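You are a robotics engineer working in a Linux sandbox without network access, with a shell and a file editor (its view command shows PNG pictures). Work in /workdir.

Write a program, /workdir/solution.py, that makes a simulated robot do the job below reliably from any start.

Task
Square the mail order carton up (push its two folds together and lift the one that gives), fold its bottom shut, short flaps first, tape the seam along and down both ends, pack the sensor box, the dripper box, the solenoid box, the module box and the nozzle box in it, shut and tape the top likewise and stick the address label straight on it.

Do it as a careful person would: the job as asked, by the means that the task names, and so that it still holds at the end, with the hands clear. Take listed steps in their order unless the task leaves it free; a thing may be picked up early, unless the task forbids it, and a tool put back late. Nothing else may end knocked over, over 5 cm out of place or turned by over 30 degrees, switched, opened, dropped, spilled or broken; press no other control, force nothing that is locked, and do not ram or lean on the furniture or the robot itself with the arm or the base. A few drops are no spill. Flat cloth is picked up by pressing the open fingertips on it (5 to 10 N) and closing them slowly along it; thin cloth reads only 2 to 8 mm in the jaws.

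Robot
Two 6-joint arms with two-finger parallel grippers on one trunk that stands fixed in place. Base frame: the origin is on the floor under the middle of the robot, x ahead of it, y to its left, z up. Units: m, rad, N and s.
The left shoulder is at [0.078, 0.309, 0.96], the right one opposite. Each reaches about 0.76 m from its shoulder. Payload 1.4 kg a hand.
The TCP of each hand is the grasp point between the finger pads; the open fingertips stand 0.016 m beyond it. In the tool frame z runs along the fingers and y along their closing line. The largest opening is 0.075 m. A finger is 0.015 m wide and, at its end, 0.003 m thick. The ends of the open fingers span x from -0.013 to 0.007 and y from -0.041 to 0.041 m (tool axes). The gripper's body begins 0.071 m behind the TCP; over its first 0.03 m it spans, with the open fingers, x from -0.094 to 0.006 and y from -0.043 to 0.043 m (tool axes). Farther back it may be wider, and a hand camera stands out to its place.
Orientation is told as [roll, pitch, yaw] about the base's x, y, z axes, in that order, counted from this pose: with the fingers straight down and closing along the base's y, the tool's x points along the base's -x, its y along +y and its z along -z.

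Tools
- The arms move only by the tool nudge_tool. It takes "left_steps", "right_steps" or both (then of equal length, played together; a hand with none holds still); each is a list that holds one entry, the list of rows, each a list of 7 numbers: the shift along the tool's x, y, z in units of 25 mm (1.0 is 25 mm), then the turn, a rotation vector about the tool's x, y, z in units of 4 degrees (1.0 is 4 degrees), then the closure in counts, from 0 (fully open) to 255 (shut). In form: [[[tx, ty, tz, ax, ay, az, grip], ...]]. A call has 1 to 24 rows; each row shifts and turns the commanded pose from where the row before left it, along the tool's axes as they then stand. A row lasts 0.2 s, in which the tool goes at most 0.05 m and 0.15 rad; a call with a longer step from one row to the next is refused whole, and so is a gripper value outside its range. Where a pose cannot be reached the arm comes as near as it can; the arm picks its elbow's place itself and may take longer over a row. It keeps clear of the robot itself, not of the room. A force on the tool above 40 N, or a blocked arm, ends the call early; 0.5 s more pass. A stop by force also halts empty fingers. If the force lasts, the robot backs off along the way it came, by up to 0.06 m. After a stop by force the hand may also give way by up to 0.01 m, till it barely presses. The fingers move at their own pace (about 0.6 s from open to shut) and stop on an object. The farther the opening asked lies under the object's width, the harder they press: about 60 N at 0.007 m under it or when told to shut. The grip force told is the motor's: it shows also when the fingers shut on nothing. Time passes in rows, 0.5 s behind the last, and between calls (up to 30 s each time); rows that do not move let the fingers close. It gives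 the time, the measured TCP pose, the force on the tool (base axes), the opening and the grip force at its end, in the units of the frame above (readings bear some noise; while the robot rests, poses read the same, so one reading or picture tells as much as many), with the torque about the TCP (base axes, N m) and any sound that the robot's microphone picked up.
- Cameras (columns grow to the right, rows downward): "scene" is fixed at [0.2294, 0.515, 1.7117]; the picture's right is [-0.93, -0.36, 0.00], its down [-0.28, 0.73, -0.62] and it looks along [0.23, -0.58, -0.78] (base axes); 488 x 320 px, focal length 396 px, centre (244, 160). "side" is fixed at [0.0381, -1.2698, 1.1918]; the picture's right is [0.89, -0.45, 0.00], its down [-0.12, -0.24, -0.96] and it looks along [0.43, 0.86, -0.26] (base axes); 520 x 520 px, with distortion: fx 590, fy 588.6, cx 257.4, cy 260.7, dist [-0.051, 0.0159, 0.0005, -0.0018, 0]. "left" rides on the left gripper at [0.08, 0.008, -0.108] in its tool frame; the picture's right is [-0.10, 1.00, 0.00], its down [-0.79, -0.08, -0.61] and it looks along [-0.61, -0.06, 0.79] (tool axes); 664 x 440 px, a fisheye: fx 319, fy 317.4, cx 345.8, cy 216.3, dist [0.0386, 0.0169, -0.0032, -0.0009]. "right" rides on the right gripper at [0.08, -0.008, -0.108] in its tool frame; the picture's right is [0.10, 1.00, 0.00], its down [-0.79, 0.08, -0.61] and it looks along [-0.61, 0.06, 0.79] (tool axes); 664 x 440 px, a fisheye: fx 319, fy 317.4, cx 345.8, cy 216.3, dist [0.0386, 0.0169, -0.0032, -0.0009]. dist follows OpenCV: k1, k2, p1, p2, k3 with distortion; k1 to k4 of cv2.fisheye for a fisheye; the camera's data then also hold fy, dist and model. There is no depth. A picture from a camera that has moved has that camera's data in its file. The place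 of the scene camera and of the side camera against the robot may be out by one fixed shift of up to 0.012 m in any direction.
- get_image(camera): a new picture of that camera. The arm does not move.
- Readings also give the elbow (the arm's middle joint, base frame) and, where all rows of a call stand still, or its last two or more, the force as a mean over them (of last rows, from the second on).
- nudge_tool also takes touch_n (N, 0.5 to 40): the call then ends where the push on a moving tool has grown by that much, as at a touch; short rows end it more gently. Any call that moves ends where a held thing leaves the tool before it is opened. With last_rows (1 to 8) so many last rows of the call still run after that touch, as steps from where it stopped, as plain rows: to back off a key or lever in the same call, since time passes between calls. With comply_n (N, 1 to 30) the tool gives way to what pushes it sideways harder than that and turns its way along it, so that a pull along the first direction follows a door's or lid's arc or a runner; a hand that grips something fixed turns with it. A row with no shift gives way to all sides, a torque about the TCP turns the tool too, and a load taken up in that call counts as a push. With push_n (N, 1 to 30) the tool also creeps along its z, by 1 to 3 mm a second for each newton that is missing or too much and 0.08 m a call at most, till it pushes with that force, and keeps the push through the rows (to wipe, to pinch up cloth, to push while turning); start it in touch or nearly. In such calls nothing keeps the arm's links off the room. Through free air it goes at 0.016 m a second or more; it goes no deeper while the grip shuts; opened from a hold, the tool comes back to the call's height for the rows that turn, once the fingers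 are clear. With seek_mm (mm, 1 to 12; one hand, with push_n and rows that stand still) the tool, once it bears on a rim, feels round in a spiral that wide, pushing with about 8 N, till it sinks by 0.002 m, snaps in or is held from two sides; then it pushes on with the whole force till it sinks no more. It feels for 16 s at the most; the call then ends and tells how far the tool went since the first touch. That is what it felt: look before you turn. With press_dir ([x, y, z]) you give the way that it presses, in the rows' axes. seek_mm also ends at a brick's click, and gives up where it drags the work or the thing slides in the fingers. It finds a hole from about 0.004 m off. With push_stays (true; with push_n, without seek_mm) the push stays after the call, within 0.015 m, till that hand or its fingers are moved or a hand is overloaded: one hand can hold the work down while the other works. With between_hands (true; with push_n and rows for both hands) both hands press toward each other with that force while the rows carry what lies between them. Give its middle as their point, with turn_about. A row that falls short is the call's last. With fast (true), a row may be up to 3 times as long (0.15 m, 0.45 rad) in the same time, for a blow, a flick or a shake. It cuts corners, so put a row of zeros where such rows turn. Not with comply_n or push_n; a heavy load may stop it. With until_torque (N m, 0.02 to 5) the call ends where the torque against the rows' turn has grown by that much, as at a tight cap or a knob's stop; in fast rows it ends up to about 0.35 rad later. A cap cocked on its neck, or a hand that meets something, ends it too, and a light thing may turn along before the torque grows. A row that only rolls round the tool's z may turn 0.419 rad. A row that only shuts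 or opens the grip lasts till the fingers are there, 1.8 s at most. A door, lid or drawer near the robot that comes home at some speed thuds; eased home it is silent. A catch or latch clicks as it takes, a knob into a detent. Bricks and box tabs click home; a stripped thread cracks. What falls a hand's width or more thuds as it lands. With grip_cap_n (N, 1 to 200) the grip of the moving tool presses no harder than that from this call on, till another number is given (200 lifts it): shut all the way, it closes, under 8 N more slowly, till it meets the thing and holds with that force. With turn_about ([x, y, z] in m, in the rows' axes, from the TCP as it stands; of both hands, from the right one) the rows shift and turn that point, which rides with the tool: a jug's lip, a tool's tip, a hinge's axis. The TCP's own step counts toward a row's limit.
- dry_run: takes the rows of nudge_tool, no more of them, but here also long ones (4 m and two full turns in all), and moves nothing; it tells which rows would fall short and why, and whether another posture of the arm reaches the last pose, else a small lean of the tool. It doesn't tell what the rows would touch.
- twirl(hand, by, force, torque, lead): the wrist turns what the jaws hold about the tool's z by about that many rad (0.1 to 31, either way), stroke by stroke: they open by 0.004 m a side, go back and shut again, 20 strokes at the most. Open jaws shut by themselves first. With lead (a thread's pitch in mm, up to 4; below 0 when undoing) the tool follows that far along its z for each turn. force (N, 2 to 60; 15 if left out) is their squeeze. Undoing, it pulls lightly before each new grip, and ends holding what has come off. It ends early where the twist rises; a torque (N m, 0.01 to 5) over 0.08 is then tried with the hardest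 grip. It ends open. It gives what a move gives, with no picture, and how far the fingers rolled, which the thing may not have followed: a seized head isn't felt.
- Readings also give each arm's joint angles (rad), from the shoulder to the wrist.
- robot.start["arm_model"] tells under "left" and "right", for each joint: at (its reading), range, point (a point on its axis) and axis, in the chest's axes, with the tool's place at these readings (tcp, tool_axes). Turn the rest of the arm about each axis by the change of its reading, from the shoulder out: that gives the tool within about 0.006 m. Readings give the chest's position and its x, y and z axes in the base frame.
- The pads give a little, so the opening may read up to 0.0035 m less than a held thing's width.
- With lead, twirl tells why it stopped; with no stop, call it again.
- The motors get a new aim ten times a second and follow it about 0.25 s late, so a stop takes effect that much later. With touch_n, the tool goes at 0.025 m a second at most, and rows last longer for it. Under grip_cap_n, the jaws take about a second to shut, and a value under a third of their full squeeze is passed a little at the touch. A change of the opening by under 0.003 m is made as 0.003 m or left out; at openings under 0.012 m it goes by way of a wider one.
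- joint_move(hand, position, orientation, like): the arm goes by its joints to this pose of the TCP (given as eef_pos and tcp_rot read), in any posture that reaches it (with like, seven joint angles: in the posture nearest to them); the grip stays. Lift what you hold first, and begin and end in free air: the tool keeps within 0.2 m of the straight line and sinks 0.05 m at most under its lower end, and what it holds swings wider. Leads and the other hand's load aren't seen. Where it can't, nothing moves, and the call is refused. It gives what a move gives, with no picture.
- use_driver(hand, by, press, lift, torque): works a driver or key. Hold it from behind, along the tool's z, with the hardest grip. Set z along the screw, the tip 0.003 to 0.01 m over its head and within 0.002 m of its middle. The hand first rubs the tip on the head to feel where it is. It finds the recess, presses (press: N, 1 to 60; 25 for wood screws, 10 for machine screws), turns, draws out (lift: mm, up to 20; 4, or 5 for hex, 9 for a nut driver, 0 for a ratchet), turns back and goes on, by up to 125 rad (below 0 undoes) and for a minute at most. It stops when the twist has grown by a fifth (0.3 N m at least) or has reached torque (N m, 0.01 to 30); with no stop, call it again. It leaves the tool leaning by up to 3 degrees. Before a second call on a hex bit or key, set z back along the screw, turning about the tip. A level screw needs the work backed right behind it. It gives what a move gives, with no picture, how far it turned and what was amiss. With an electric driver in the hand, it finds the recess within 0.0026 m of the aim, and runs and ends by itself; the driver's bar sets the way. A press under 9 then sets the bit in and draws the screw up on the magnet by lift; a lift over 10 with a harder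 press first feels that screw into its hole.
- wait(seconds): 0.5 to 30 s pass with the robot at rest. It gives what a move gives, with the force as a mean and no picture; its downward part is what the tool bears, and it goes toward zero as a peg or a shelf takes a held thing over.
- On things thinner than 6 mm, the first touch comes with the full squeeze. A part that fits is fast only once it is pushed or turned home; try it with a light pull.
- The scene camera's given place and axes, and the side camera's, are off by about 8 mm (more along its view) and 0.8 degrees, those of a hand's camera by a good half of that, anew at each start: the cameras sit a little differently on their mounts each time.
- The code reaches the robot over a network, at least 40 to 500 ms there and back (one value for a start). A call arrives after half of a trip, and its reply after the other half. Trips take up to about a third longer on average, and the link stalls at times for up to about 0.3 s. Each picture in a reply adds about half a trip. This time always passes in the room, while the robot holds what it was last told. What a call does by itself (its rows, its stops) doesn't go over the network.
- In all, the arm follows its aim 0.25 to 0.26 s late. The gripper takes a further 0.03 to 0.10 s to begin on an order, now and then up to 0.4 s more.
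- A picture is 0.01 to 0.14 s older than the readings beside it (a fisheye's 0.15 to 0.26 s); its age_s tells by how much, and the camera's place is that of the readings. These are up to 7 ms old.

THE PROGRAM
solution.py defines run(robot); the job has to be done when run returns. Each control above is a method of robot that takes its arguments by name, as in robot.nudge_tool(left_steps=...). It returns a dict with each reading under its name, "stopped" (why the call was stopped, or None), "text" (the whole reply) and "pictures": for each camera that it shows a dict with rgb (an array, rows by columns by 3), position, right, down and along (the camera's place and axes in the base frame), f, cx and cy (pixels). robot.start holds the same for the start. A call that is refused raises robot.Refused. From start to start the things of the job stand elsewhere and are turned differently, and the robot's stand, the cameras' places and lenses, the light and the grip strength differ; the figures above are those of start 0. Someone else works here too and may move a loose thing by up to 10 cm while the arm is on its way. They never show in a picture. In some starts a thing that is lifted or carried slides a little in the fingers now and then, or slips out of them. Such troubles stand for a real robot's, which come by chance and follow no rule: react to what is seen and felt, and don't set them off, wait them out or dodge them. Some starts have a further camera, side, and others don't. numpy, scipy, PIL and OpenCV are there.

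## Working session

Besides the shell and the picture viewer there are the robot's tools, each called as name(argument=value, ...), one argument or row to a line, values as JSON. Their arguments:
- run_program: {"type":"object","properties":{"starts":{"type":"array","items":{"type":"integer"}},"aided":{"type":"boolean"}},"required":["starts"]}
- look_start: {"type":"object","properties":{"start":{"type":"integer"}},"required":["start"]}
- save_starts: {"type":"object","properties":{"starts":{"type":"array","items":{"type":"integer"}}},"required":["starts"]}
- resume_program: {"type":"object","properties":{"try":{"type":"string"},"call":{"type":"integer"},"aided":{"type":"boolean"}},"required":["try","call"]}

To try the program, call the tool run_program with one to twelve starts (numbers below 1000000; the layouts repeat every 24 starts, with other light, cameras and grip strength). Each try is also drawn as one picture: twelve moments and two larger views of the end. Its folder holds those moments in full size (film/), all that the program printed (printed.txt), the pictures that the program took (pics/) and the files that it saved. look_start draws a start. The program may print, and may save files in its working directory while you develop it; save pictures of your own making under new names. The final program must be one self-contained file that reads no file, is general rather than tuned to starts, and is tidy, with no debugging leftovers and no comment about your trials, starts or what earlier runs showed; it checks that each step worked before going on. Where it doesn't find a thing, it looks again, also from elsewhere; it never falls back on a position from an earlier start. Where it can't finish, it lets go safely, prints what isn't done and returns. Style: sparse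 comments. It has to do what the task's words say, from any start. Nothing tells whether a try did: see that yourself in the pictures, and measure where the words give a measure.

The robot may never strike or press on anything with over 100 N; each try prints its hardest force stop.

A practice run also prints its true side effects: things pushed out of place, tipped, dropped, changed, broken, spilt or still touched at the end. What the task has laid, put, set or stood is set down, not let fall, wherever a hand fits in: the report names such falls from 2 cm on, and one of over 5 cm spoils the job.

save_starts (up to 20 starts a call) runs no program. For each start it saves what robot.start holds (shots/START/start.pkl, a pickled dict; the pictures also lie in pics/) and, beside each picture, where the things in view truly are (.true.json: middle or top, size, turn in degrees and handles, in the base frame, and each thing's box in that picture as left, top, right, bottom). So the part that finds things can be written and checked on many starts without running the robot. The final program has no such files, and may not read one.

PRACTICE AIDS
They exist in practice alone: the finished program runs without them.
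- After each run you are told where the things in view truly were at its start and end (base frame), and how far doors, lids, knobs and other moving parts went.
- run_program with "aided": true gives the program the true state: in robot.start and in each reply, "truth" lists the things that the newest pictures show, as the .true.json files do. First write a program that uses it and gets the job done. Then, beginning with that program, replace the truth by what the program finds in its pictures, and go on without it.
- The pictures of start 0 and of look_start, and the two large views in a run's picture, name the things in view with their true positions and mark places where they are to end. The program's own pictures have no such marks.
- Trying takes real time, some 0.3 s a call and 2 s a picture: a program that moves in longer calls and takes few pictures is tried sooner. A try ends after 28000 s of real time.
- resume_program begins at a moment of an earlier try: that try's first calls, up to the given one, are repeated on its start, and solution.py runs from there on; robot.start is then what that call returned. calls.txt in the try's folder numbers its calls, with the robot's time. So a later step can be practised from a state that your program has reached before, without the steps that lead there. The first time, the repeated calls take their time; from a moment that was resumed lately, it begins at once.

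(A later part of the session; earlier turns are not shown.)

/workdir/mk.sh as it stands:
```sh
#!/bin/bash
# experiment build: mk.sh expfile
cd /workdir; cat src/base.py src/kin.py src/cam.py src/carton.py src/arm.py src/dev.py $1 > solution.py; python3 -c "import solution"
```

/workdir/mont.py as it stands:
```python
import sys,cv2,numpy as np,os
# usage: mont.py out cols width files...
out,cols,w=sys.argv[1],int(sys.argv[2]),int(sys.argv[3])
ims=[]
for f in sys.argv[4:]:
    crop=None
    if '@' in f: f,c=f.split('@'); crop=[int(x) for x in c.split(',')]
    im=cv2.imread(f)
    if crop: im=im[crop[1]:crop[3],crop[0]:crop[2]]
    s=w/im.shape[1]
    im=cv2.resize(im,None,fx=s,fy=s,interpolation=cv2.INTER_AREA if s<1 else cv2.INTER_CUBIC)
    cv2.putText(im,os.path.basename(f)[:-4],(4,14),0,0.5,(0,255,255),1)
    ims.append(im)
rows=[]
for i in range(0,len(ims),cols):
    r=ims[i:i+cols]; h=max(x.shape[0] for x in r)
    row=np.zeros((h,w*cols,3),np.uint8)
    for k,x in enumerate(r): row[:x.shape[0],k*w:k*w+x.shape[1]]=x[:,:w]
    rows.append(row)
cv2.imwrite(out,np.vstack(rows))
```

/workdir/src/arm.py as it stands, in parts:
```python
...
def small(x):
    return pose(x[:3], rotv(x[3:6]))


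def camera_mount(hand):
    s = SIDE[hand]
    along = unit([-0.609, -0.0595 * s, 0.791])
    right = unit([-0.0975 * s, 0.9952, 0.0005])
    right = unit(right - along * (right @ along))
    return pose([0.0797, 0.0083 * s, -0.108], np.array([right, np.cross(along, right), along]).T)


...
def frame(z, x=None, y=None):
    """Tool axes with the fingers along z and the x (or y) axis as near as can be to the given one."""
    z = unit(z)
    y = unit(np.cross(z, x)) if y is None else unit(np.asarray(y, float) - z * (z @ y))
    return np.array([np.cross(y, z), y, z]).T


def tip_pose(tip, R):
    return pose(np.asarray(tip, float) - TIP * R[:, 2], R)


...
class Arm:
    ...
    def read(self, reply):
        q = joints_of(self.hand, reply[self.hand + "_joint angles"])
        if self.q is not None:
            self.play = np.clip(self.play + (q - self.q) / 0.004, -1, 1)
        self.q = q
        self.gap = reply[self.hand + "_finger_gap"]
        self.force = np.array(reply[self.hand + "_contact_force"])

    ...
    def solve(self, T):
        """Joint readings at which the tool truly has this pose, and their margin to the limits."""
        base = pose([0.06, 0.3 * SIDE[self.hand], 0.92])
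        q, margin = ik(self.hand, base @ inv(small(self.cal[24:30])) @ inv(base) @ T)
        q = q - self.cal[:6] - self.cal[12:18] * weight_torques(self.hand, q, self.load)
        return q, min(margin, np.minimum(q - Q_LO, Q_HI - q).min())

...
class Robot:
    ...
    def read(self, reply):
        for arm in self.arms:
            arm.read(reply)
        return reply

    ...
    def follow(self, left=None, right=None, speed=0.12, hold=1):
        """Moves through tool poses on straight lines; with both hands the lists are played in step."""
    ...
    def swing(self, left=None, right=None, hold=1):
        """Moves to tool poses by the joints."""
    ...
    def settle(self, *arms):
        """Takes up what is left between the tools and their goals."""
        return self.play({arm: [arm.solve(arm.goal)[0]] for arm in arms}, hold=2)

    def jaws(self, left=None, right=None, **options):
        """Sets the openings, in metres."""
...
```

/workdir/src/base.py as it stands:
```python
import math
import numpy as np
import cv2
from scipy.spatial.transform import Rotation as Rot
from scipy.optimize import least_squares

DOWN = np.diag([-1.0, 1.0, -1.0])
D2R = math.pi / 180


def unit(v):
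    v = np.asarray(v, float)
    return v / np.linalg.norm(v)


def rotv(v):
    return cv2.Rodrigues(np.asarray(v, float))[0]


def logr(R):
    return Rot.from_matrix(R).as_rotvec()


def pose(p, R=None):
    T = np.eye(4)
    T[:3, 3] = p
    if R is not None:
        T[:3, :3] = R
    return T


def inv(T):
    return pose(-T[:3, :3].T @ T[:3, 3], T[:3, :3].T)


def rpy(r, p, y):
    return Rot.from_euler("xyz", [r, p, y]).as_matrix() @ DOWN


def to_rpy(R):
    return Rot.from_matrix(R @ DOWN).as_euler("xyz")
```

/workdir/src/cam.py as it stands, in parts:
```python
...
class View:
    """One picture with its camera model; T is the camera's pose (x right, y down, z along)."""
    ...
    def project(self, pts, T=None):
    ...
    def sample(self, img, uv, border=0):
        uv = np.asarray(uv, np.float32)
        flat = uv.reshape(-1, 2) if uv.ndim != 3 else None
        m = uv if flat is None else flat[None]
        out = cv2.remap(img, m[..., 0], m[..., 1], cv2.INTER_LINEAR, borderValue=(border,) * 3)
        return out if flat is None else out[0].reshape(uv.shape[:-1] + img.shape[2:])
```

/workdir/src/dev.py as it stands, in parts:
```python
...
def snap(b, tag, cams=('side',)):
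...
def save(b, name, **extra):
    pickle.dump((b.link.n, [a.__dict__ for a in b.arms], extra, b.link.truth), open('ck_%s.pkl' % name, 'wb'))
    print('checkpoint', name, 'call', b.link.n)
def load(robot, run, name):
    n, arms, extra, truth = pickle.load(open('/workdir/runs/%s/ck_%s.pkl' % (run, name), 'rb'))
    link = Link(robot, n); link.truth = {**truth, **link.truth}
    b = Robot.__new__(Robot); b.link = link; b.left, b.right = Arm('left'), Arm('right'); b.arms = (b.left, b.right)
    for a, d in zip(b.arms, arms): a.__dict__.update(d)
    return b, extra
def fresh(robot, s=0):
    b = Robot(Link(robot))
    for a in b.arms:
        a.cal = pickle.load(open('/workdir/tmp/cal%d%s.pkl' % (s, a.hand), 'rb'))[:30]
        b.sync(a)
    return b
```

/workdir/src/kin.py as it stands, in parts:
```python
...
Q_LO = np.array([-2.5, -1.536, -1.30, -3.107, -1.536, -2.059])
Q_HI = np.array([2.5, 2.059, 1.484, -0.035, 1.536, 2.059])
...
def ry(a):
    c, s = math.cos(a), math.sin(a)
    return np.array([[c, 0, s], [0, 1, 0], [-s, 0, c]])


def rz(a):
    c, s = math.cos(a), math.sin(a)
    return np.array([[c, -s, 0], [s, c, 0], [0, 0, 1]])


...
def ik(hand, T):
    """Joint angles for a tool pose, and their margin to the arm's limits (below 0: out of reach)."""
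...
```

run_program(
  starts=[0],
  aided=true,
)

```text
start 0: the program ran to its end; ended at 6 s after 4 calls; force stops 0; side effects: none; picture: runs/008_start0/film.png
truly, at the start (base frame, m): mail order carton middle [0.53, -0.195, 0.742], turned -90.0 degrees; sensor box middle [0.725, -0.097, 0.76], turned -152.0 degrees; mail order carton inside top [0.485, -0.195, 0.828], turned -90.0 degrees; dripper box middle [0.408, 0.034, 0.757], turned 169.0 degrees; solenoid box middle [0.668, 0.163, 0.76], turned 23.0 degrees; module box middle [0.424, 0.176, 0.756], turned -95.0 degrees; nozzle box middle [0.62, -0.018, 0.755], turned 13.0 degrees; address label middle [0.705, 0.045, 0.815], turned -90.0 degrees; mail order carton front bottom flap middle [0.436, -0.195, 0.742], turned to 0.0 degrees (shut 90.0, open 0.0); mail order carton left bottom flap middle [0.44, -0.16, 0.749], turned to 0.0 degrees (shut 90.0, open 0.0); mail order carton back bottom flap middle [0.436, -0.365, 0.752], turned to 0.0 degrees (shut 90.0, open 0.0); mail order carton left wall middle [0.53, -0.16, 0.749], turned to 2.0 degrees (shut 90.0, open 0.0); mail order carton right bottom flap middle [0.44, -0.4, 0.745], turned to -0.0 degrees (shut 90.0, open 0.0); mail order carton back wall middle [0.53, -0.365, 0.752], turned to 178.0 degrees (shut 90.0, open 0.0); mail order carton right wall middle [0.53, -0.4, 0.745], turned to 2.0 degrees (shut 90.0, open 0.0); mail order carton left top flap middle [0.62, -0.16, 0.749], turned to 0.0 degrees (shut 90.0, open 0.0)
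truly, at the end (base frame, m): mail order carton middle [0.53, -0.195, 0.742], turned -90.0 degrees; sensor box middle [0.725, -0.097, 0.76], turned -152.0 degrees; mail order carton inside top [0.485, -0.195, 0.828], turned -90.0 degrees; dripper box middle [0.408, 0.034, 0.757], turned 169.0 degrees; solenoid box middle [0.668, 0.163, 0.76], turned 23.0 degrees; module box middle [0.424, 0.176, 0.756], turned -95.0 degrees; nozzle box middle [0.62, -0.018, 0.755], turned 13.0 degrees; address label middle [0.705, 0.045, 0.815], turned -90.0 degrees; red tape gun middle [0.564, -0.616, 0.769], turned 10.0 degrees; mail order carton right bottom flap middle [0.44, -0.4, 0.745], turned to -0.0 degrees (shut 90.0, open 0.0); mail order carton right wall middle [0.53, -0.4, 0.745], turned to 2.0 degrees (shut 90.0, open 0.0); mail order carton back bottom flap middle [0.436, -0.365, 0.752], turned to 0.0 degrees (shut 90.0, open 0.0); mail order carton back wall middle [0.53, -0.365, 0.752], turned to 178.0 degrees (shut 90.0, open 0.0); mail order carton right top flap middle [0.62, -0.4, 0.745], turned to -0.0 degrees (shut 90.0, open 0.0); mail order carton back top flap middle [0.624, -0.365, 0.752], turned to 0.0 degrees (shut 90.0, open 0.0); mail order carton front bottom flap middle [0.436, -0.195, 0.742], turned to 0.0 degrees (shut 90.0, open 0.0)
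truly, parts that move: mail order carton front bottom flap turns from 90 (shut) to 0 (open) degrees: 0 at the start, 0 to 0 on the way, 0 at the end; mail order carton left bottom flap turns from 90 (shut) to 0 (open) degrees: 0 at the start, 0 to 0 on the way, 0 at the end; mail order carton back bottom flap turns from 90 (shut) to 0 (open) degrees: 0 at the start, 0 to 0 on the way, 0 at the end; mail order carton left wall turns from 90 (shut) to 0 (open) degrees: 2 at the start, 2 to 2 on the way, 2 at the end; mail order carton right bottom flap turns from 90 (shut) to 0 (open) degrees: -0 at the start, -0 to -0 on the way, -0 at the end; mail order carton back wall turns from 90 (shut) to 0 (open) degrees: 178 at the start, 178 to 178 on the way, 178 at the end; mail order carton right wall turns from 90 (shut) to 0 (open) degrees: 2 at the start, 2 to 2 on the way, 2 at the end; mail order carton left top flap turns from 90 (shut) to 0 (open) degrees: 0 at the start, 0 to 0 on the way, 0 at the end
top [ 0.556 -0.607  0.845] [-0.484  1.394 -1.315  0.067  0.165 -0.355] -1.3459338876766191
top2 [ 0.627 -0.575  0.811] [-0.388  1.442 -1.315 -0.078  0.181 -0.264] -1.556488481290681
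left [ 0.624 -0.507  0.816] [-0.401  1.391 -1.315 -0.445  0.027  0.84 ] -0.1842732174308337
hand [ 0.434 -0.62   0.822] [-0.558  1.017 -0.583 -0.592  0.355 -0.459] 0.3223929979297424
[4] hand [0.53, -0.195, 0.742] -90.0 0 wall 2 bot [0.0, -0.0, 0.0, 0.0] top [nan, -0.0, 0.0, 0.0]
      r err mm [ 0.7 -0.8  4. ] deg [ 0.2 -0.4 -0.4] F [-7.1  4.   0. ] gap 0.075
board [ 0.677 -0.294  0.948] [ 0.003  1.163 -1.315 -0.421 -0.012  0.07 ] -0.38113702804336125
{'name': 'red tape gun', 'centre': [0.564, -0.616, 0.769], 'size': [0.307, 0.125, 0.058], 'yaw': 10.0, 'tilt': 0, 'foot_top_z': [0.74, 0.798], 'handles': [[0.475, -0.649, 0.769]]}
```

```bash
cd /workdir && cat >> src/dev.py <<'EOF'
def mount(arm):
    return camera_mount(arm.hand) @ small(arm.cal[6:12])
def look_at(arm, target, dist, side=None, floor=0.80, seed=0, aim=(0, -0.25, 1)):
    """joint search for a camera pose that sees the target"""
    M = mount(arm); aim = unit(aim); target = np.asarray(target, float)
    def res(q):
        T = arm.at(q); C = T @ M; d = target - C[:3, 3]; n = np.linalg.norm(d)
        low = [T[:3, :3] @ np.array(p) + T[:3, 3] for p in ([0, .04, .016], [0, -.04, .016], [-.094, .043, -.07], [-.094, -.043, -.07], [.1, 0, -.1])]
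        r = [*(3 * (d / n - C[:3, :3] @ aim)), 8 * (n - dist), *(0.03 * (q - arm.q)), *[30 * min(0, p[2] - floor) for p in low]]
        if side is not None: r += list(1.0 * (-d / n - unit(side)))
        return r
    rng = np.random.default_rng(seed); best = None
    for k in range(6):
        q0 = np.clip(arm.q + (rng.normal(size=6) * 0.5 if k else 0), Q_LO + 0.11, Q_HI - 0.11)
        s = least_squares(res, q0, bounds=(Q_LO + 0.1, Q_HI - 0.1), max_nfev=40)
        if best is None or s.cost < best.cost: best = s
    return arm.at(best.x)
EOF
cat > exp5.py <<'EOF'
def run(robot):
    b=fresh(robot); L,R=b.arms
    for n,at,d,side in [('a',[0.66,-0.58,0.765],0.2,[-0.3,0.5,0.6]),('b',[0.66,-0.58,0.765],0.2,[-0.5,0,0.8]),('c',[0.55,-0.62,0.765],0.22,[-0.1,0.1,1]),('d',[0.92,-0.28,0.86],0.3,[-1,0,0.5])]:
        b.swing(right=look_at(R,at,d,side,0.84),hold=3); snap(b,n,('right',))
    u=rz(10*D2R)
    Rm=u@ry(-45*D2R)@DOWN
    h=np.array([0.475,-0.649,0.769])+u[:,0]*0.025
    print(R.solve(pose(h,Rm)))
    b.jaws(right=0.06)
    b.swing(right=pose(h+[-0.02,0.02,0.1],Rm)); b.follow(right=[pose(h+[0,0,0.05],Rm),pose(h,Rm)],speed=0.06,hold=2); snap(b,'pre',('right','side'))
    b.jaws(right=0); snap(b,'shut',('right',)); print(b.link.last)if 0 else 0
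    save(b,'grip')
    w0=robot.wait(seconds=0.5); b.link.n+=1
    b.follow(right=pose(h+[-0.03,0.05,0.08],Rm),speed=0.06,hold=3); snap(b,'up',('right','side'))
    print(b.link.truth['red tape gun'],R.q,R.q_cmd)
    b.follow(right=pose([0.36,-0.35,0.92],rz(40*D2R)@ry(-45*D2R)@DOWN),hold=3); snap(b,'mid',('right','side','scene'))
    g=b.link.truth['red tape gun']; print(g,R.T)
    c=np.array(g['centre']); u=rz(g['yaw']*D2R); at=c+u@[0.11,0.02,0]
    for n,d,side in [('l1',0.2,[-0.5,1,0.1]),('l2',0.2,[-0.2,0.3,1]),('l3',0.2,[-0.3,1,-0.4])]:
        b.swing(left=look_at(L,at,d,side,0.85),hold=3); snap(b,n,('left',))
    save(b,'mid')
EOF
./mk.sh exp5.py
```

```text
(no output)
```

run_program(
  starts=[0],
  aided=true,
)

```text
start 0: the program ran to its end; ended at 64 s after 34 calls; force stops 0; side effects: order gun is still touched; picture: runs/009_start0/film.png
truly, at the start (base frame, m): mail order carton middle [0.53, -0.195, 0.742], turned -90.0 degrees; sensor box middle [0.725, -0.097, 0.76], turned -152.0 degrees; mail order carton inside top [0.485, -0.195, 0.828], turned -90.0 degrees; dripper box middle [0.408, 0.034, 0.757], turned 169.0 degrees; solenoid box middle [0.668, 0.163, 0.76], turned 23.0 degrees; module box middle [0.424, 0.176, 0.756], turned -95.0 degrees; nozzle box middle [0.62, -0.018, 0.755], turned 13.0 degrees; address label middle [0.705, 0.045, 0.815], turned -90.0 degrees; mail order carton front bottom flap middle [0.436, -0.195, 0.742], turned to 0.0 degrees (shut 90.0, open 0.0); mail order carton left bottom flap middle [0.44, -0.16, 0.749], turned to 0.0 degrees (shut 90.0, open 0.0); mail order carton back bottom flap middle [0.436, -0.365, 0.752], turned to 0.0 degrees (shut 90.0, open 0.0); mail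 order carton left wall middle [0.53, -0.16, 0.749], turned to 2.0 degrees (shut 90.0, open 0.0); mail order carton right bottom flap middle [0.44, -0.4, 0.745], turned to -0.0 degrees (shut 90.0, open 0.0); mail order carton back wall middle [0.53, -0.365, 0.752], turned to 178.0 degrees (shut 90.0, open 0.0); mail order carton right wall middle [0.53, -0.4, 0.745], turned to 2.0 degrees (shut 90.0, open 0.0); mail order carton left top flap middle [0.62, -0.16, 0.749], turned to 0.0 degrees (shut 90.0, open 0.0)
truly, at the end (base frame, m): mail order carton middle [0.53, -0.195, 0.742], turned -90.0 degrees; sensor box middle [0.725, -0.097, 0.76], turned -152.0 degrees; mail order carton inside top [0.485, -0.195, 0.828], turned -90.0 degrees; dripper box middle [0.408, 0.034, 0.757], turned 169.0 degrees; solenoid box middle [0.668, 0.163, 0.76], turned 23.0 degrees; module box middle [0.424, 0.176, 0.756], turned -95.0 degrees; nozzle box middle [0.62, -0.018, 0.755], turned 13.0 degrees; address label middle [0.705, 0.045, 0.815], turned -90.0 degrees; red tape gun middle [0.393, -0.292, 0.908], turned 37.0 degrees; mail order carton left bottom flap middle [0.44, -0.16, 0.749], turned to 0.0 degrees (shut 90.0, open 0.0); mail order carton left wall middle [0.53, -0.16, 0.749], turned to 2.0 degrees (shut 90.0, open 0.0); mail order carton front bottom flap middle [0.436, -0.195, 0.742], turned to 0.0 degrees (shut 90.0, open 0.0); mail order carton back bottom flap middle [0.436, -0.365, 0.752], turned to 0.0 degrees (shut 90.0, open 0.0); mail order carton right bottom flap middle [0.44, -0.4, 0.745], turned to -0.0 degrees (shut 90.0, open 0.0); mail order carton left top flap middle [0.62, -0.16, 0.749], turned to 0.0 degrees (shut 90.0, open 0.0); mail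 order carton front top flap middle [0.624, -0.195, 0.742], turned to 0.0 degrees (shut 90.0, open 0.0)
truly, parts that move: mail order carton front bottom flap turns from 90 (shut) to 0 (open) degrees: 0 at the start, 0 to 0 on the way, 0 at the end; mail order carton left bottom flap turns from 90 (shut) to 0 (open) degrees: 0 at the start, 0 to 0 on the way, 0 at the end; mail order carton back bottom flap turns from 90 (shut) to 0 (open) degrees: 0 at the start, 0 to 0 on the way, 0 at the end; mail order carton left wall turns from 90 (shut) to 0 (open) degrees: 2 at the start, 2 to 2 on the way, 2 at the end; mail order carton right bottom flap turns from 90 (shut) to 0 (open) degrees: -0 at the start, -0 to -0 on the way, -0 at the end; mail order carton back wall turns from 90 (shut) to 0 (open) degrees: 178 at the start, 178 to 178 on the way, 178 at the end; mail order carton right wall turns from 90 (shut) to 0 (open) degrees: 2 at the start, 2 to 2 on the way, 2 at the end; mail order carton left top flap turns from 90 (shut) to 0 (open) degrees: 0 at the start, 0 to 0 on the way, 0 at the end
.0] top [0.0, -0.0, 0.0, 0.0]
      r err mm [ -3.8   4.  -14.5] deg [0.8 1.9 0.3] F [ 4.5 -0.9  0.3] gap 0.075
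[10] d [0.53, -0.195, 0.742] -90.0 0 wall 2 bot [0.0, -0.0, 0.0, 0.0] top [0.0, -0.0, 0.0, 0.0]
      r err mm [0.7 3.4 9.9] deg [ 0.5 -1.3  0.2] F [3.3 0.4 1.3] gap 0.075
(array([-0.792,  0.998, -0.264, -1.271, -0.596, -0.79 ]), 0.6763495955125398)
[15] pre [0.53, -0.195, 0.742] -90.0 0 wall 2 bot [0.0, -0.0, 0.0, 0.0] top [0.0, -0.0, 0.0, 0.0]
      r err mm [-0.7  0.4  3.1] deg [-0.2  0.1  0.2] F [-0.1 -1.   2.6] gap 0.06
[17] shut [0.53, -0.195, 0.742] -90.0 0 wall 2 bot [0.0, -0.0, 0.0, 0.0] top [0.0, -0.0, 0.0, 0.0]
      r err mm [-0.7  0.8  2.1] deg [-0.2 -0.1  0.2] F [ 0.1 -0.4  3.5] gap 0.0217
checkpoint grip call 17
[21] up [0.53, -0.195, 0.742] -90.0 0 wall 2 bot [0.0, -0.0, 0.0, 0.0] top [0.0, -0.0, 0.0, 0.0]
      r err mm [-19.    6.3 -32.5] deg [ 2.2  6.1 -1.2] F [ 4.6 -5.2 -5.2] gap 0.0217
{'name': 'red tape gun', 'centre': [0.515, -0.56, 0.805], 'size': [0.307, 0.125, 0.058], 'yaw': 9.0, 'tilt': 7, 'foot_top_z': [0.757, 0.854], 'handles': [[0.426, -0.591, 0.814]]} [-0.759  0.693  0.049 -1.191 -0.527 -0.761] [-0.752  0.626  0.056 -1.218 -0.559 -0.74 ]
[25] mid [0.53, -0.195, 0.742] -90.0 0 wall 2 bot [0.0, -0.0, 0.0, 0.0] top [0.0, -0.0, 0.0, 0.0]
      r err mm [-13.5  -4.9 -14.6] deg [-1.3  4.9 -1.2] F [ 4.  -2.2 -4.2] gap 0.0217
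{'name': 'red tape gun', 'centre': [0.39, -0.298, 0.899], 'size': [0.307, 0.125, 0.058], 'yaw': 39.0, 'tilt': 5, 'foot_top_z': [0.855, 0.942], 'handles': [[0.328, -0.37, 0.905]]} [[-0.61  -0.625  0.488  0.346]
 [-0.458  0.78   0.427 -0.355]
 [-0.647  0.037 -0.762  0.905]
 [ 0.     0.     0.     1.   ]]
[28] l1 [0.53, -0.195, 0.742] -90.0 0 wall 2 bot [0.0, -0.0, 0.0, 0.0] top [0.0, -0.0, 0.0, 0.0]
      l err mm [-5.8  0.4  1.7] deg [ 0.   0.1 -0.3] F [-3.4  4.1 -0.7] gap 0.075
      r err mm [-13.5  -4.9 -14.6] deg [-1.3  4.9 -1.2] F [ 2.7 -2.8 -4. ] gap 0.0217
[31] l2 [0.53, -0.195, 0.742] -90.0 0 wall 2 bot [0.0, -0.0, 0.0, 0.0] top [0.0, -0.0, 0.0, 0.0]
      l err mm [-0.5  1.3  4.6] deg [-0.4 -0.3  0.1] F [-4.  11.9 -2.7] gap 0.075
      r err mm [-13.5  -4.9 -14.6] deg [-1.3  4.9 -1.2] F [ 3.2 -3.6 -4.9] gap 0.0217
[34] l3 [0.53, -0.195, 0.742] -90.0 0 wall 2 bot [0.0, -0.0, 0.0, 0.0] top [0.0, -0.0, 0.0, 0.0]
      l err mm [-0.8  1.9  2.9] deg [0.1 0.3 0. ] F [-1.7  0.6  2.8] gap 0.075
      r err mm [-11.9   1.2  -7.7] deg [ 1.   3.8 -1.8] F [ 1.4 -0.9 -3.1] gap 0.0217
checkpoint mid call 34
```

```bash
cd /workdir/runs/009_start0 && python3 ../../mont.py ../../tmp/m.png 2 664 a_right.png b_right.png c_right.png d_right.png l1_left.png l2_left.png l3_left.png mid_right.png
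```

```text
(no output)
```

View /workdir/tmp/m.png

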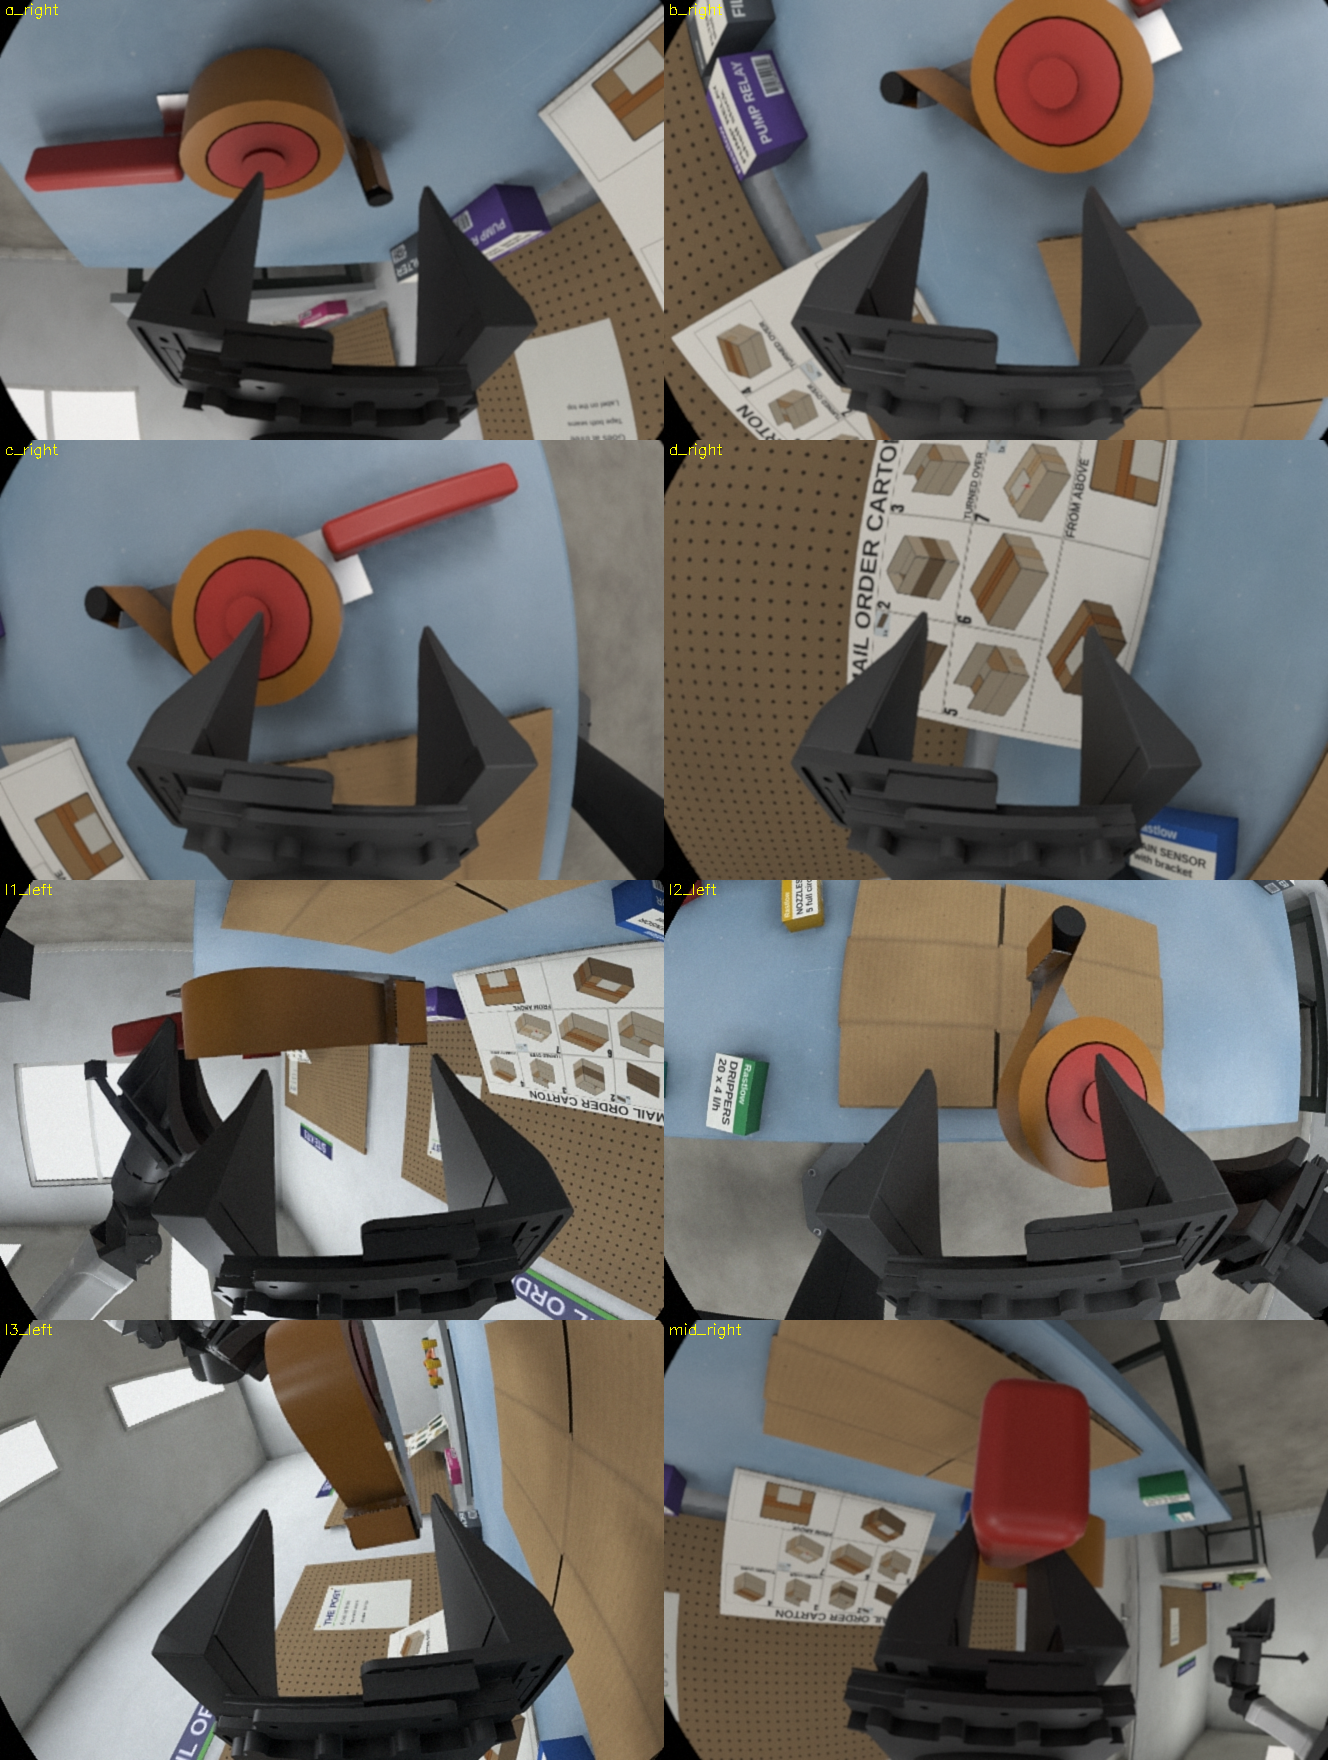

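```bash
cd /workdir/runs/009_start0 && python3 ../../mont.py ../../tmp/m.png 3 440 l2_left.png@320,10,480,170 l1_left.png@330,60,460,190 l3_left.png@310,130,450,270 b_right.png@200,20,360,180 c_right.png@60,90,220,250 a_right.png@300,90,430,220; head -12 printed.txt
```

```text
[4] a [0.53, -0.195, 0.742] -90.0 0 wall 2 bot [0.0, -0.0, 0.0, 0.0] top [0.0, -0.0, 0.0, 0.0]
      r err mm [-1.1 -1.   4. ] deg [ 0.  -0.3 -0.4] F [-6.1  2.1 -0.2] gap 0.075
[6] b [0.53, -0.195, 0.742] -90.0 0 wall 2 bot [0.0, -0.0, 0.0, 0.0] top [0.0, -0.0, 0.0, 0.0]
      r err mm [-2.6  0.7 -3. ] deg [ 0.3  0.7 -0. ] F [-0.1 -0.2  0.1] gap 0.075
[8] c [0.53, -0.195, 0.742] -90.0 0 wall 2 bot [0.0, -0.0, 0.0, 0.0] top [0.0, -0.0, 0.0, 0.0]
      r err mm [ -3.8   4.  -14.5] deg [0.8 1.9 0.3] F [ 4.5 -0.9  0.3] gap 0.075
[10] d [0.53, -0.195, 0.742] -90.0 0 wall 2 bot [0.0, -0.0, 0.0, 0.0] top [0.0, -0.0, 0.0, 0.0]
      r err mm [0.7 3.4 9.9] deg [ 0.5 -1.3  0.2] F [3.3 0.4 1.3] gap 0.075
(array([-0.792,  0.998, -0.264, -1.271, -0.596, -0.79 ]), 0.6763495955125398)
[15] pre [0.53, -0.195, 0.742] -90.0 0 wall 2 bot [0.0, -0.0, 0.0, 0.0] top [0.0, -0.0, 0.0, 0.0]
      r err mm [-0.7  0.4  3.1] deg [-0.2  0.1  0.2] F [-0.1 -1.   2.6] gap 0.06
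[17] shut [0.53, -0.195, 0.742] -90.0 0 wall 2 bot [0.0, -0.0, 0.0, 0.0] top [0.0, -0.0, 0.0, 0.0]
```

View /workdir/tmp/m.png

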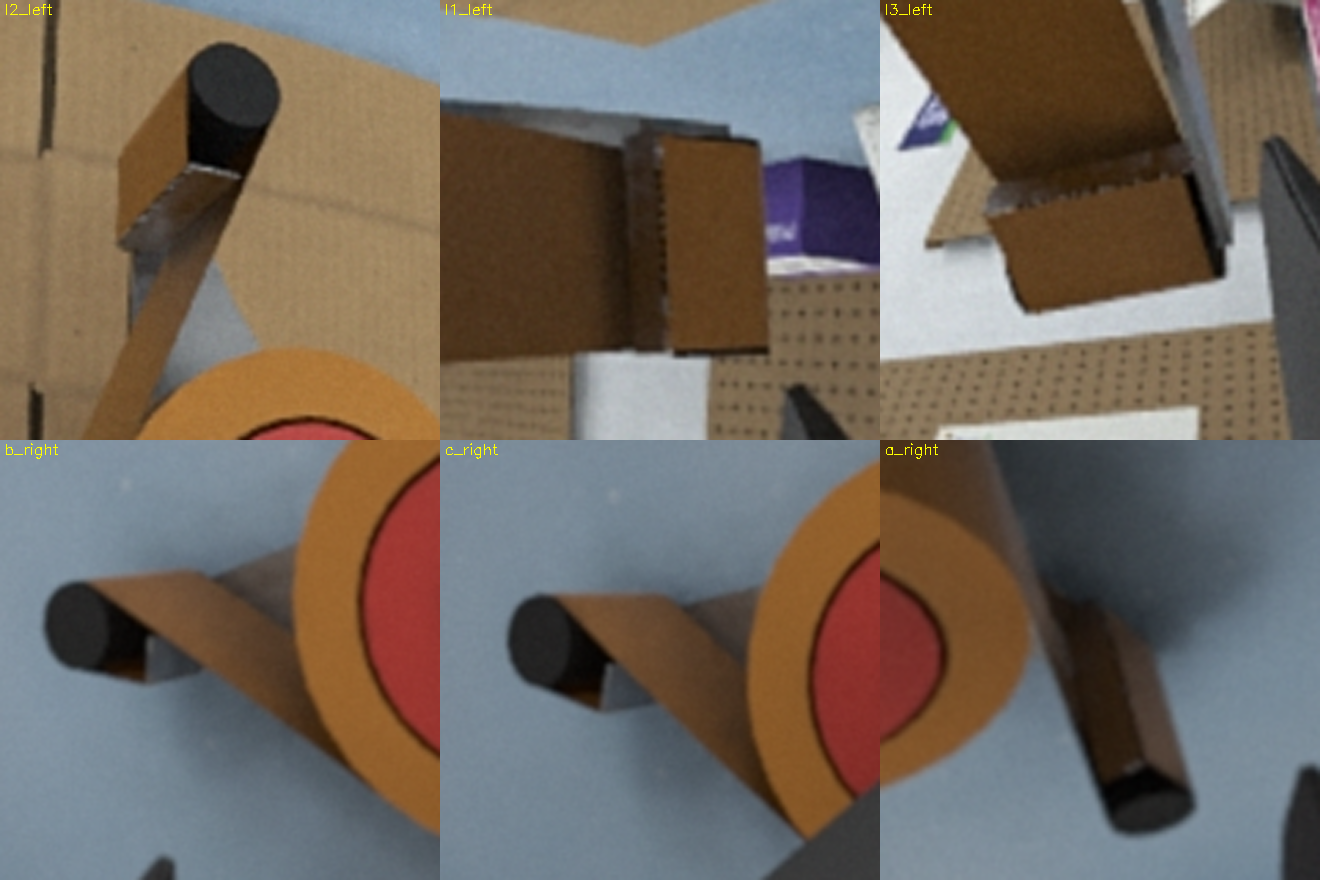

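```bash
cd /workdir && ls runs/009_start0/pics | head -30; cat runs/009_start0/pics/003_right.json 2>/dev/null | head -c 600; cat > tmp/lib.py <<'EOF'
import sys,pickle,json,glob,os
for f in ('base','kin','cam','carton','arm','dev'): exec(open('/workdir/src/%s.py'%f).read())
def pic_of(path):
    d=json.load(open(path[:-4]+'.json')); d['rgb']=cv2.imread(path)[...,::-1].copy(); return d
def hand_view(path,hand,s=0):
    v=View(pic_of(path)); a=Arm(hand); a.cal=pickle.load(open('/workdir/tmp/cal%d%s.pkl'%(s,hand),'rb'))[:30]
    q,_=ik(hand,v.T@inv(camera_mount(hand))); v.T=a.at(q)@mount(a); return v
EOF
cat > tmp/g.py <<'EOF'
exec(open('/workdir/tmp/lib.py').read())
fs=sorted(glob.glob('runs/009_start0/pics/*right.png')); print(fs)
out=[]
for f in fs[2:4]:
  for z in (0.794,):
    v=hand_view(f,'right'); S=3000
    u=np.arange(-0.17,0.17,1/S); w=np.arange(0.08,-0.08,-1/S)
    U,W=np.meshgrid(u,w); P=np.stack([U,W,0*U],-1)@rz(10*D2R).T+[0.564,-0.616,z]
    im=v.sample(v.rgb,v.project(P))[...,::-1].copy()
    for a in np.arange(-0.16,0.17,0.02):
        x=int((a+0.17)*S); cv2.line(im,(x,0),(x,im.shape[0]),(0,255,0),1); cv2.putText(im,'%d'%round(a*1000),(x+2,12),0,0.4,(0,255,255),1)
    for a in np.arange(-0.06,0.07,0.02):
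        y=int((0.08-a)*S); cv2.line(im,(0,y),(im.shape[1],y),(0,255,0),1); cv2.putText(im,'%d'%round(a*1000),(2,y-2),0,0.4,(0,255,255),1)
    out.append(im)
cv2.imwrite('tmp/m.png',np.vstack(out))
EOF
python3 tmp/g.py
```

```text
000_left.json
000_left.png
000_right.json
000_right.png
000_scene.json
000_scene.png
000_side.json
000_side.png
005_right.json
005_right.png
008_right.json
008_right.png
010_right.json
010_right.png
013_right.json
013_right.png
018_right.json
018_right.png
019_side.json
019_side.png
021_right.json
021_right.png
025_right.json
025_right.png
026_side.json
026_side.png
029_right.json
029_right.png
030_side.json
030_side.png
['runs/009_start0/pics/000_right.png', 'runs/009_start0/pics/005_right.png', 'runs/009_start0/pics/008_right.png', 'runs/009_start0/pics/010_right.png', 'runs/009_start0/pics/013_right.png', 'runs/009_start0/pics/018_right.png', 'runs/009_start0/pics/021_right.png', 'runs/009_start0/pics/025_right.png', 'runs/009_start0/pics/029_right.png']
```

View /workdir/tmp/m.png

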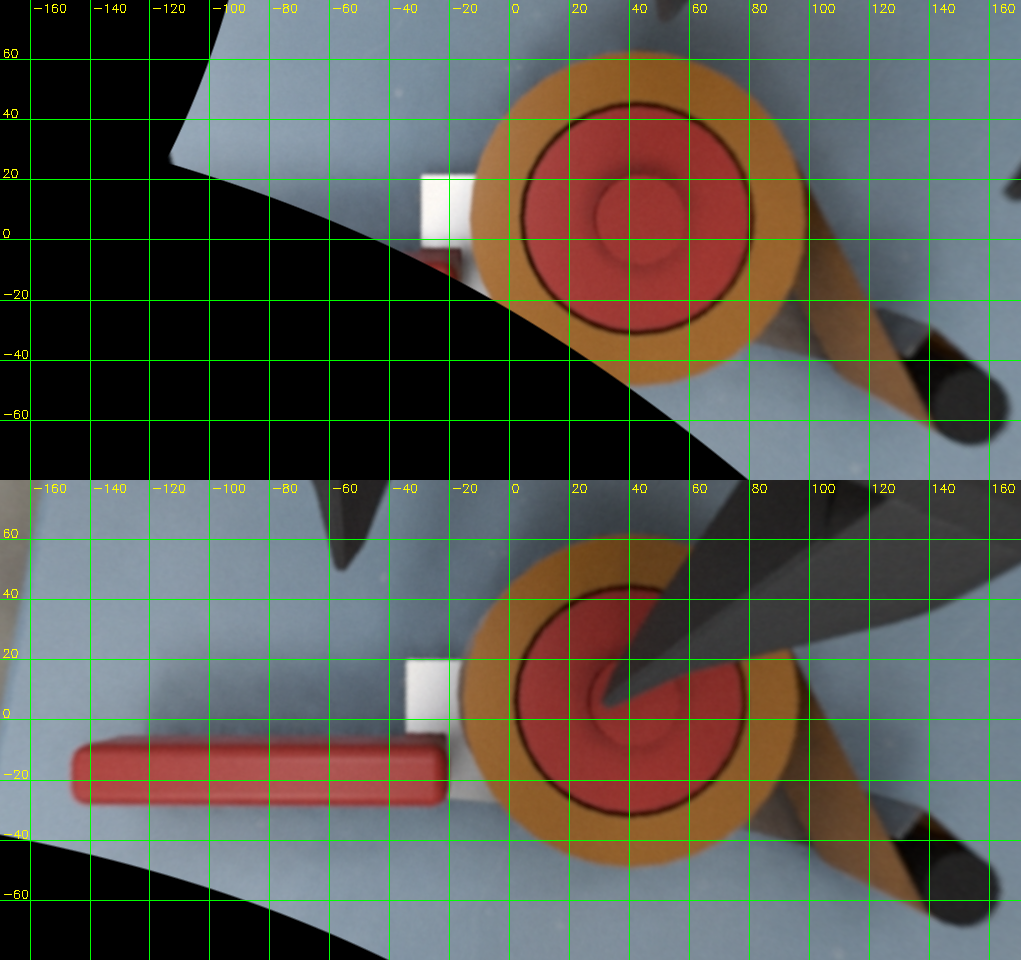

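```bash
cd /workdir
cat > exp6.py <<'EOF'
def run(robot):
    b=fresh(robot); L,R=b.arms
    c=np.array([0.53,-0.195,0.74])
    RL=frame([0.55,-0.5,-0.67],x=[-0.3,1,0]); RR=frame([0.4,0.55,-0.75],x=[-1,0.3,0])
    e=c+[-0.137,-0.025,0.0035]
    d=unit([1,0,-0.55])
    pin=e+[0.010,0,0]
    print(L.solve(tip_pose(pin,RL)),R.solve(tip_pose(c+[-0.02,-0.29,0.003],RR)))
    b.jaws(left=0.0,right=0.0)
    b.swing(left=tip_pose(pin+[-0.05,0.02,0.1],RL),right=tip_pose(c+[-0.02,-0.32,0.09],RR))
    b.follow(left=tip_pose(pin-d*0.035,RL),right=tip_pose(c+[-0.02,-0.305,0.004],RR),speed=0.06,hold=2)
    b.settle(L,R); snap(b,'a',('left','side'))
    b.follow(left=tip_pose(pin,RL),speed=0.03,hold=2); snap(b,'b',('left',))
    L.push=np.array([0,0,-8.0]); b.settle(L); snap(b,'c',('left','side'))
    b.follow(right=tip_pose(c+[-0.02,-0.283,0.002],RR),speed=0.03,hold=2); snap(b,'d',('right',))
    save(b,'pin')
    def arc(t,r=0.163): return tip_pose(c+[-0.02,-0.12-r*math.cos(t*D2R),0.002+r*math.sin(t*D2R)-0.008*math.cos(t*D2R)],RR)
    for t in (10,25,50,80,100):
        b.follow(right=[arc(t-10,0.163-t*0.0003),arc(t,0.163-t*0.0003)][t<20:],speed=0.05,hold=2); snap(b,'t%d'%t,('side',))
    save(b,'up')
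EOF
./mk.sh exp6.py
```

```text
(no output)
```

run_program(
  starts=[0],
  aided=true,
)

```text
start 0: the program ran to its end; ended at 32 s after 26 calls; force stops 0; side effects: order carton right is still touched; order carton front bottom is still touched; picture: runs/010_start0/film.png
truly, at the start (base frame, m): mail order carton middle [0.53, -0.195, 0.742], turned -90.0 degrees; sensor box middle [0.725, -0.097, 0.76], turned -152.0 degrees; mail order carton inside top [0.485, -0.195, 0.828], turned -90.0 degrees; dripper box middle [0.408, 0.034, 0.757], turned 169.0 degrees; solenoid box middle [0.668, 0.163, 0.76], turned 23.0 degrees; module box middle [0.424, 0.176, 0.756], turned -95.0 degrees; nozzle box middle [0.62, -0.018, 0.755], turned 13.0 degrees; address label middle [0.705, 0.045, 0.815], turned -90.0 degrees; mail order carton front bottom flap middle [0.436, -0.195, 0.742], turned to 0.0 degrees (shut 90.0, open 0.0); mail order carton left bottom flap middle [0.44, -0.16, 0.749], turned to 0.0 degrees (shut 90.0, open 0.0); mail order carton back bottom flap middle [0.436, -0.365, 0.752], turned to 0.0 degrees (shut 90.0, open 0.0); mail order carton left wall middle [0.53, -0.16, 0.749], turned to 2.0 degrees (shut 90.0, open 0.0); mail order carton right bottom flap middle [0.44, -0.4, 0.745], turned to -0.0 degrees (shut 90.0, open 0.0); mail order carton back wall middle [0.53, -0.365, 0.752], turned to 178.0 degrees (shut 90.0, open 0.0); mail order carton right wall middle [0.53, -0.4, 0.745], turned to 2.0 degrees (shut 90.0, open 0.0); mail order carton left top flap middle [0.62, -0.16, 0.749], turned to 0.0 degrees (shut 90.0, open 0.0)
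truly, at the end (base frame, m): mail order carton middle [0.54, -0.185, 0.742], turned -88.0 degrees; sensor box middle [0.725, -0.097, 0.76], turned -152.0 degrees; mail order carton inside top [0.496, -0.186, 0.828], turned -88.0 degrees; dripper box middle [0.408, 0.034, 0.757], turned 169.0 degrees; solenoid box middle [0.668, 0.163, 0.76], turned 23.0 degrees; module box middle [0.424, 0.176, 0.756], turned -95.0 degrees; nozzle box middle [0.62, -0.018, 0.755], turned 13.0 degrees; address label middle [0.705, 0.045, 0.815], turned -90.0 degrees; mail order carton front bottom flap middle [0.447, -0.188, 0.742], turned to -0.0 degrees (shut 90.0, open 0.0); mail order carton right wall middle [0.544, -0.299, 0.828], turned to 95.6 degrees (shut 90.0, open 0.0); mail order carton right bottom flap middle [0.454, -0.301, 0.828], turned to -0.0 degrees (shut 90.0, open 0.0); mail order carton right top flap middle [0.634, -0.296, 0.828], turned to -0.0 degrees (shut 90.0, open 0.0); mail order carton back wall middle [0.54, -0.168, 0.915], turned to 84.4 degrees (shut 90.0, open 0.0); mail order carton back bottom flap middle [0.446, -0.171, 0.915], turned to 0.0 degrees (shut 90.0, open 0.0); mail order carton left bottom flap middle [0.447, -0.058, 0.828], turned to 0.4 degrees (shut 90.0, open 0.0); mail order carton back top flap middle [0.634, -0.166, 0.915], turned to 0.0 degrees (shut 90.0, open 0.0)
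truly, parts that move: mail order carton front bottom flap turns from 90 (shut) to 0 (open) degrees: 0 at the start, 0 to 0 on the way, -0 at the end; mail order carton left bottom flap turns from 90 (shut) to 0 (open) degrees: 0 at the start, 0 to 0.4 on the way, 0.4 at the end; mail order carton back bottom flap turns from 90 (shut) to 0 (open) degrees: 0 at the start, 0 to 0 on the way, 0 at the end; mail order carton left wall turns from 90 (shut) to 0 (open) degrees: 2 at the start, 2 to 38.1 on the way, 38.1 at the end; mail order carton right bottom flap turns from 90 (shut) to 0 (open) degrees: -0 at the start, -0 to -0 on the way, -0 at the end; mail order carton back wall turns from 90 (shut) to 0 (open) degrees: 178 at the start, 84.4 to 178 on the way, 84.4 at the end; mail order carton right wall turns from 90 (shut) to 0 (open) degrees: 2 at the start, 2 to 95.6 on the way, 95.6 at the end; mail order carton left top flap turns from 90 (shut) to 0 (open) degrees: 0 at the start, 0 to 0 on the way, 0 at the end
ight [-0.67  1.42 -1.32 -0.08 -0.71 -0.3 ] -0.043
out of reach right [-0.66  1.39 -1.21 -0.16 -0.71 -0.29] -0.013
[9] a [0.53, -0.195, 0.742] -90.0 0 wall 2 bot [0.0, -0.0, 0.0, 0.0] top [nan, -0.0, 0.0, 0.0]
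      l err mm [-0.4 -0.6  4.4] deg [-0.3 -0.2 -0.1] F [-3.4  7.2  2.5] gap 0.0
      r err mm [-1.  -2.4  5.1] deg [ 0.   0.  -0.4] F [ 0.4 -0.2  2.2] gap 0.0
[11] b [0.53, -0.195, 0.742] -90.0 0 wall 2 bot [-0.0, -0.0, 0.0, 0.3] top [nan, -0.0, 0.0, 0.0]
      l err mm [-1.2 -6.7  7.8] deg [-1.2 -0.3 -0.5] F [-4.6  7.4  2.5] gap 0.0
      r err mm [-1.  -2.4  5.1] deg [ 0.   0.  -0.4] F [-1.  -0.3  2.5] gap 0.0
[14] c [0.53, -0.195, 0.742] -90.0 0 wall 2 bot [-0.0, -0.0, 0.0, 0.4] top [nan, -0.0, 0.0, 0.0]
      l err mm [-2.8 -3.9  1.2] deg [-0.1 -0.1 -1. ] F [-2.3 -4.4 12.2] gap 0.0
      r err mm [-0.4 -2.9  4.9] deg [-0.1 -0.1 -0.4] F [ 0.2 -0.9  1.7] gap 0.0
[16] d [0.53, -0.195, 0.742] -90.0 0 wall 2 bot [-0.0, -0.0, 0.0, 0.4] top [nan, -0.0, 0.0, 0.0]
      l err mm [-2.8 -3.9  1. ] deg [-0.2 -0.1 -1. ] F [-0.5 -4.6 12.7] gap 0.0
      r err mm [  0.9 -10.6   3.4] deg [-0.2 -1.8 -0.7] F [ 4.1 -9.   0.4] gap 0.0
checkpoint pin call 16
[18] t10 [0.53, -0.195, 0.742] -90.0 0 wall 3 bot [-0.0, -0.0, 0.0, 0.4] top [nan, -0.0, 0.0, 0.0]
      l err mm [-2.7 -3.9  1.1] deg [-0.1 -0.1 -1. ] F [-1.4 -3.3 12.2] gap 0.0
      r err mm [  0.3 -14.5 -12.1] deg [-2.  -0.9 -0.6] F [ 7.2 -9.2 -3.3] gap 0.0
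[20] t25 [0.53, -0.195, 0.742] -90.0 0 wall 16 bot [-0.0, -0.0, 0.0, 0.4] top [nan, -0.0, 0.0, 0.0]
      l err mm [-2.4 -3.   0.8] deg [ 0.1 -0.3 -0.9] F [-0.9 -3.9 12.1] gap 0.0
      r err mm [  2.7 -21.2 -10.1] deg [-2.9 -2.2 -0.7] F [  8.1 -11.9  -2.1] gap 0.0
[22] t50 [0.54, -0.187, 0.742] -89.0 0 wall 38 bot [-0.0, -0.0, 0.0, 0.4] top [nan, -0.0, 0.0, 0.0]
      l err mm [-0.2 -0.1  0.9] deg [ 0.6 -1.  -0.1] F [-1.  -2.7 11.1] gap 0.0
      r err mm [ 10.  -31.4  -4.2] deg [-5.2 -3.5 -1.8] F [  6.3 -10.6   1.3] gap 0.0
[24] t80 [0.54, -0.185, 0.742] -88.0 0 wall 72 bot [-0.0, -0.0, 0.0, 0.4] top [nan, -0.0, 0.0, 0.0]
      l err mm [0.2 0.3 1.1] deg [ 0.7 -1.2 -0.1] F [ 0.7 -3.3 10.4] gap 0.0
      r err mm [  0.9 -12.   -9.4] deg [-1.7  0.5 -0.9] F [ 6.9 -6.3 -0.2] gap 0.0
[26] t100 [0.54, -0.185, 0.742] -88.0 0 wall 96 bot [-0.0, -0.0, 0.0, 0.4] top [nan, -0.0, 0.0, 0.0]
      l err mm [0.2 0.3 1.1] deg [ 0.7 -1.2 -0.1] F [-0.1 -3.7 11.3] gap 0.0
      r err mm [-0.2 -9.3 -7.9] deg [-0.9  0.3 -0.9] F [ 5.3 -5.6 -0.3] gap 0.0
checkpoint up call 26
```

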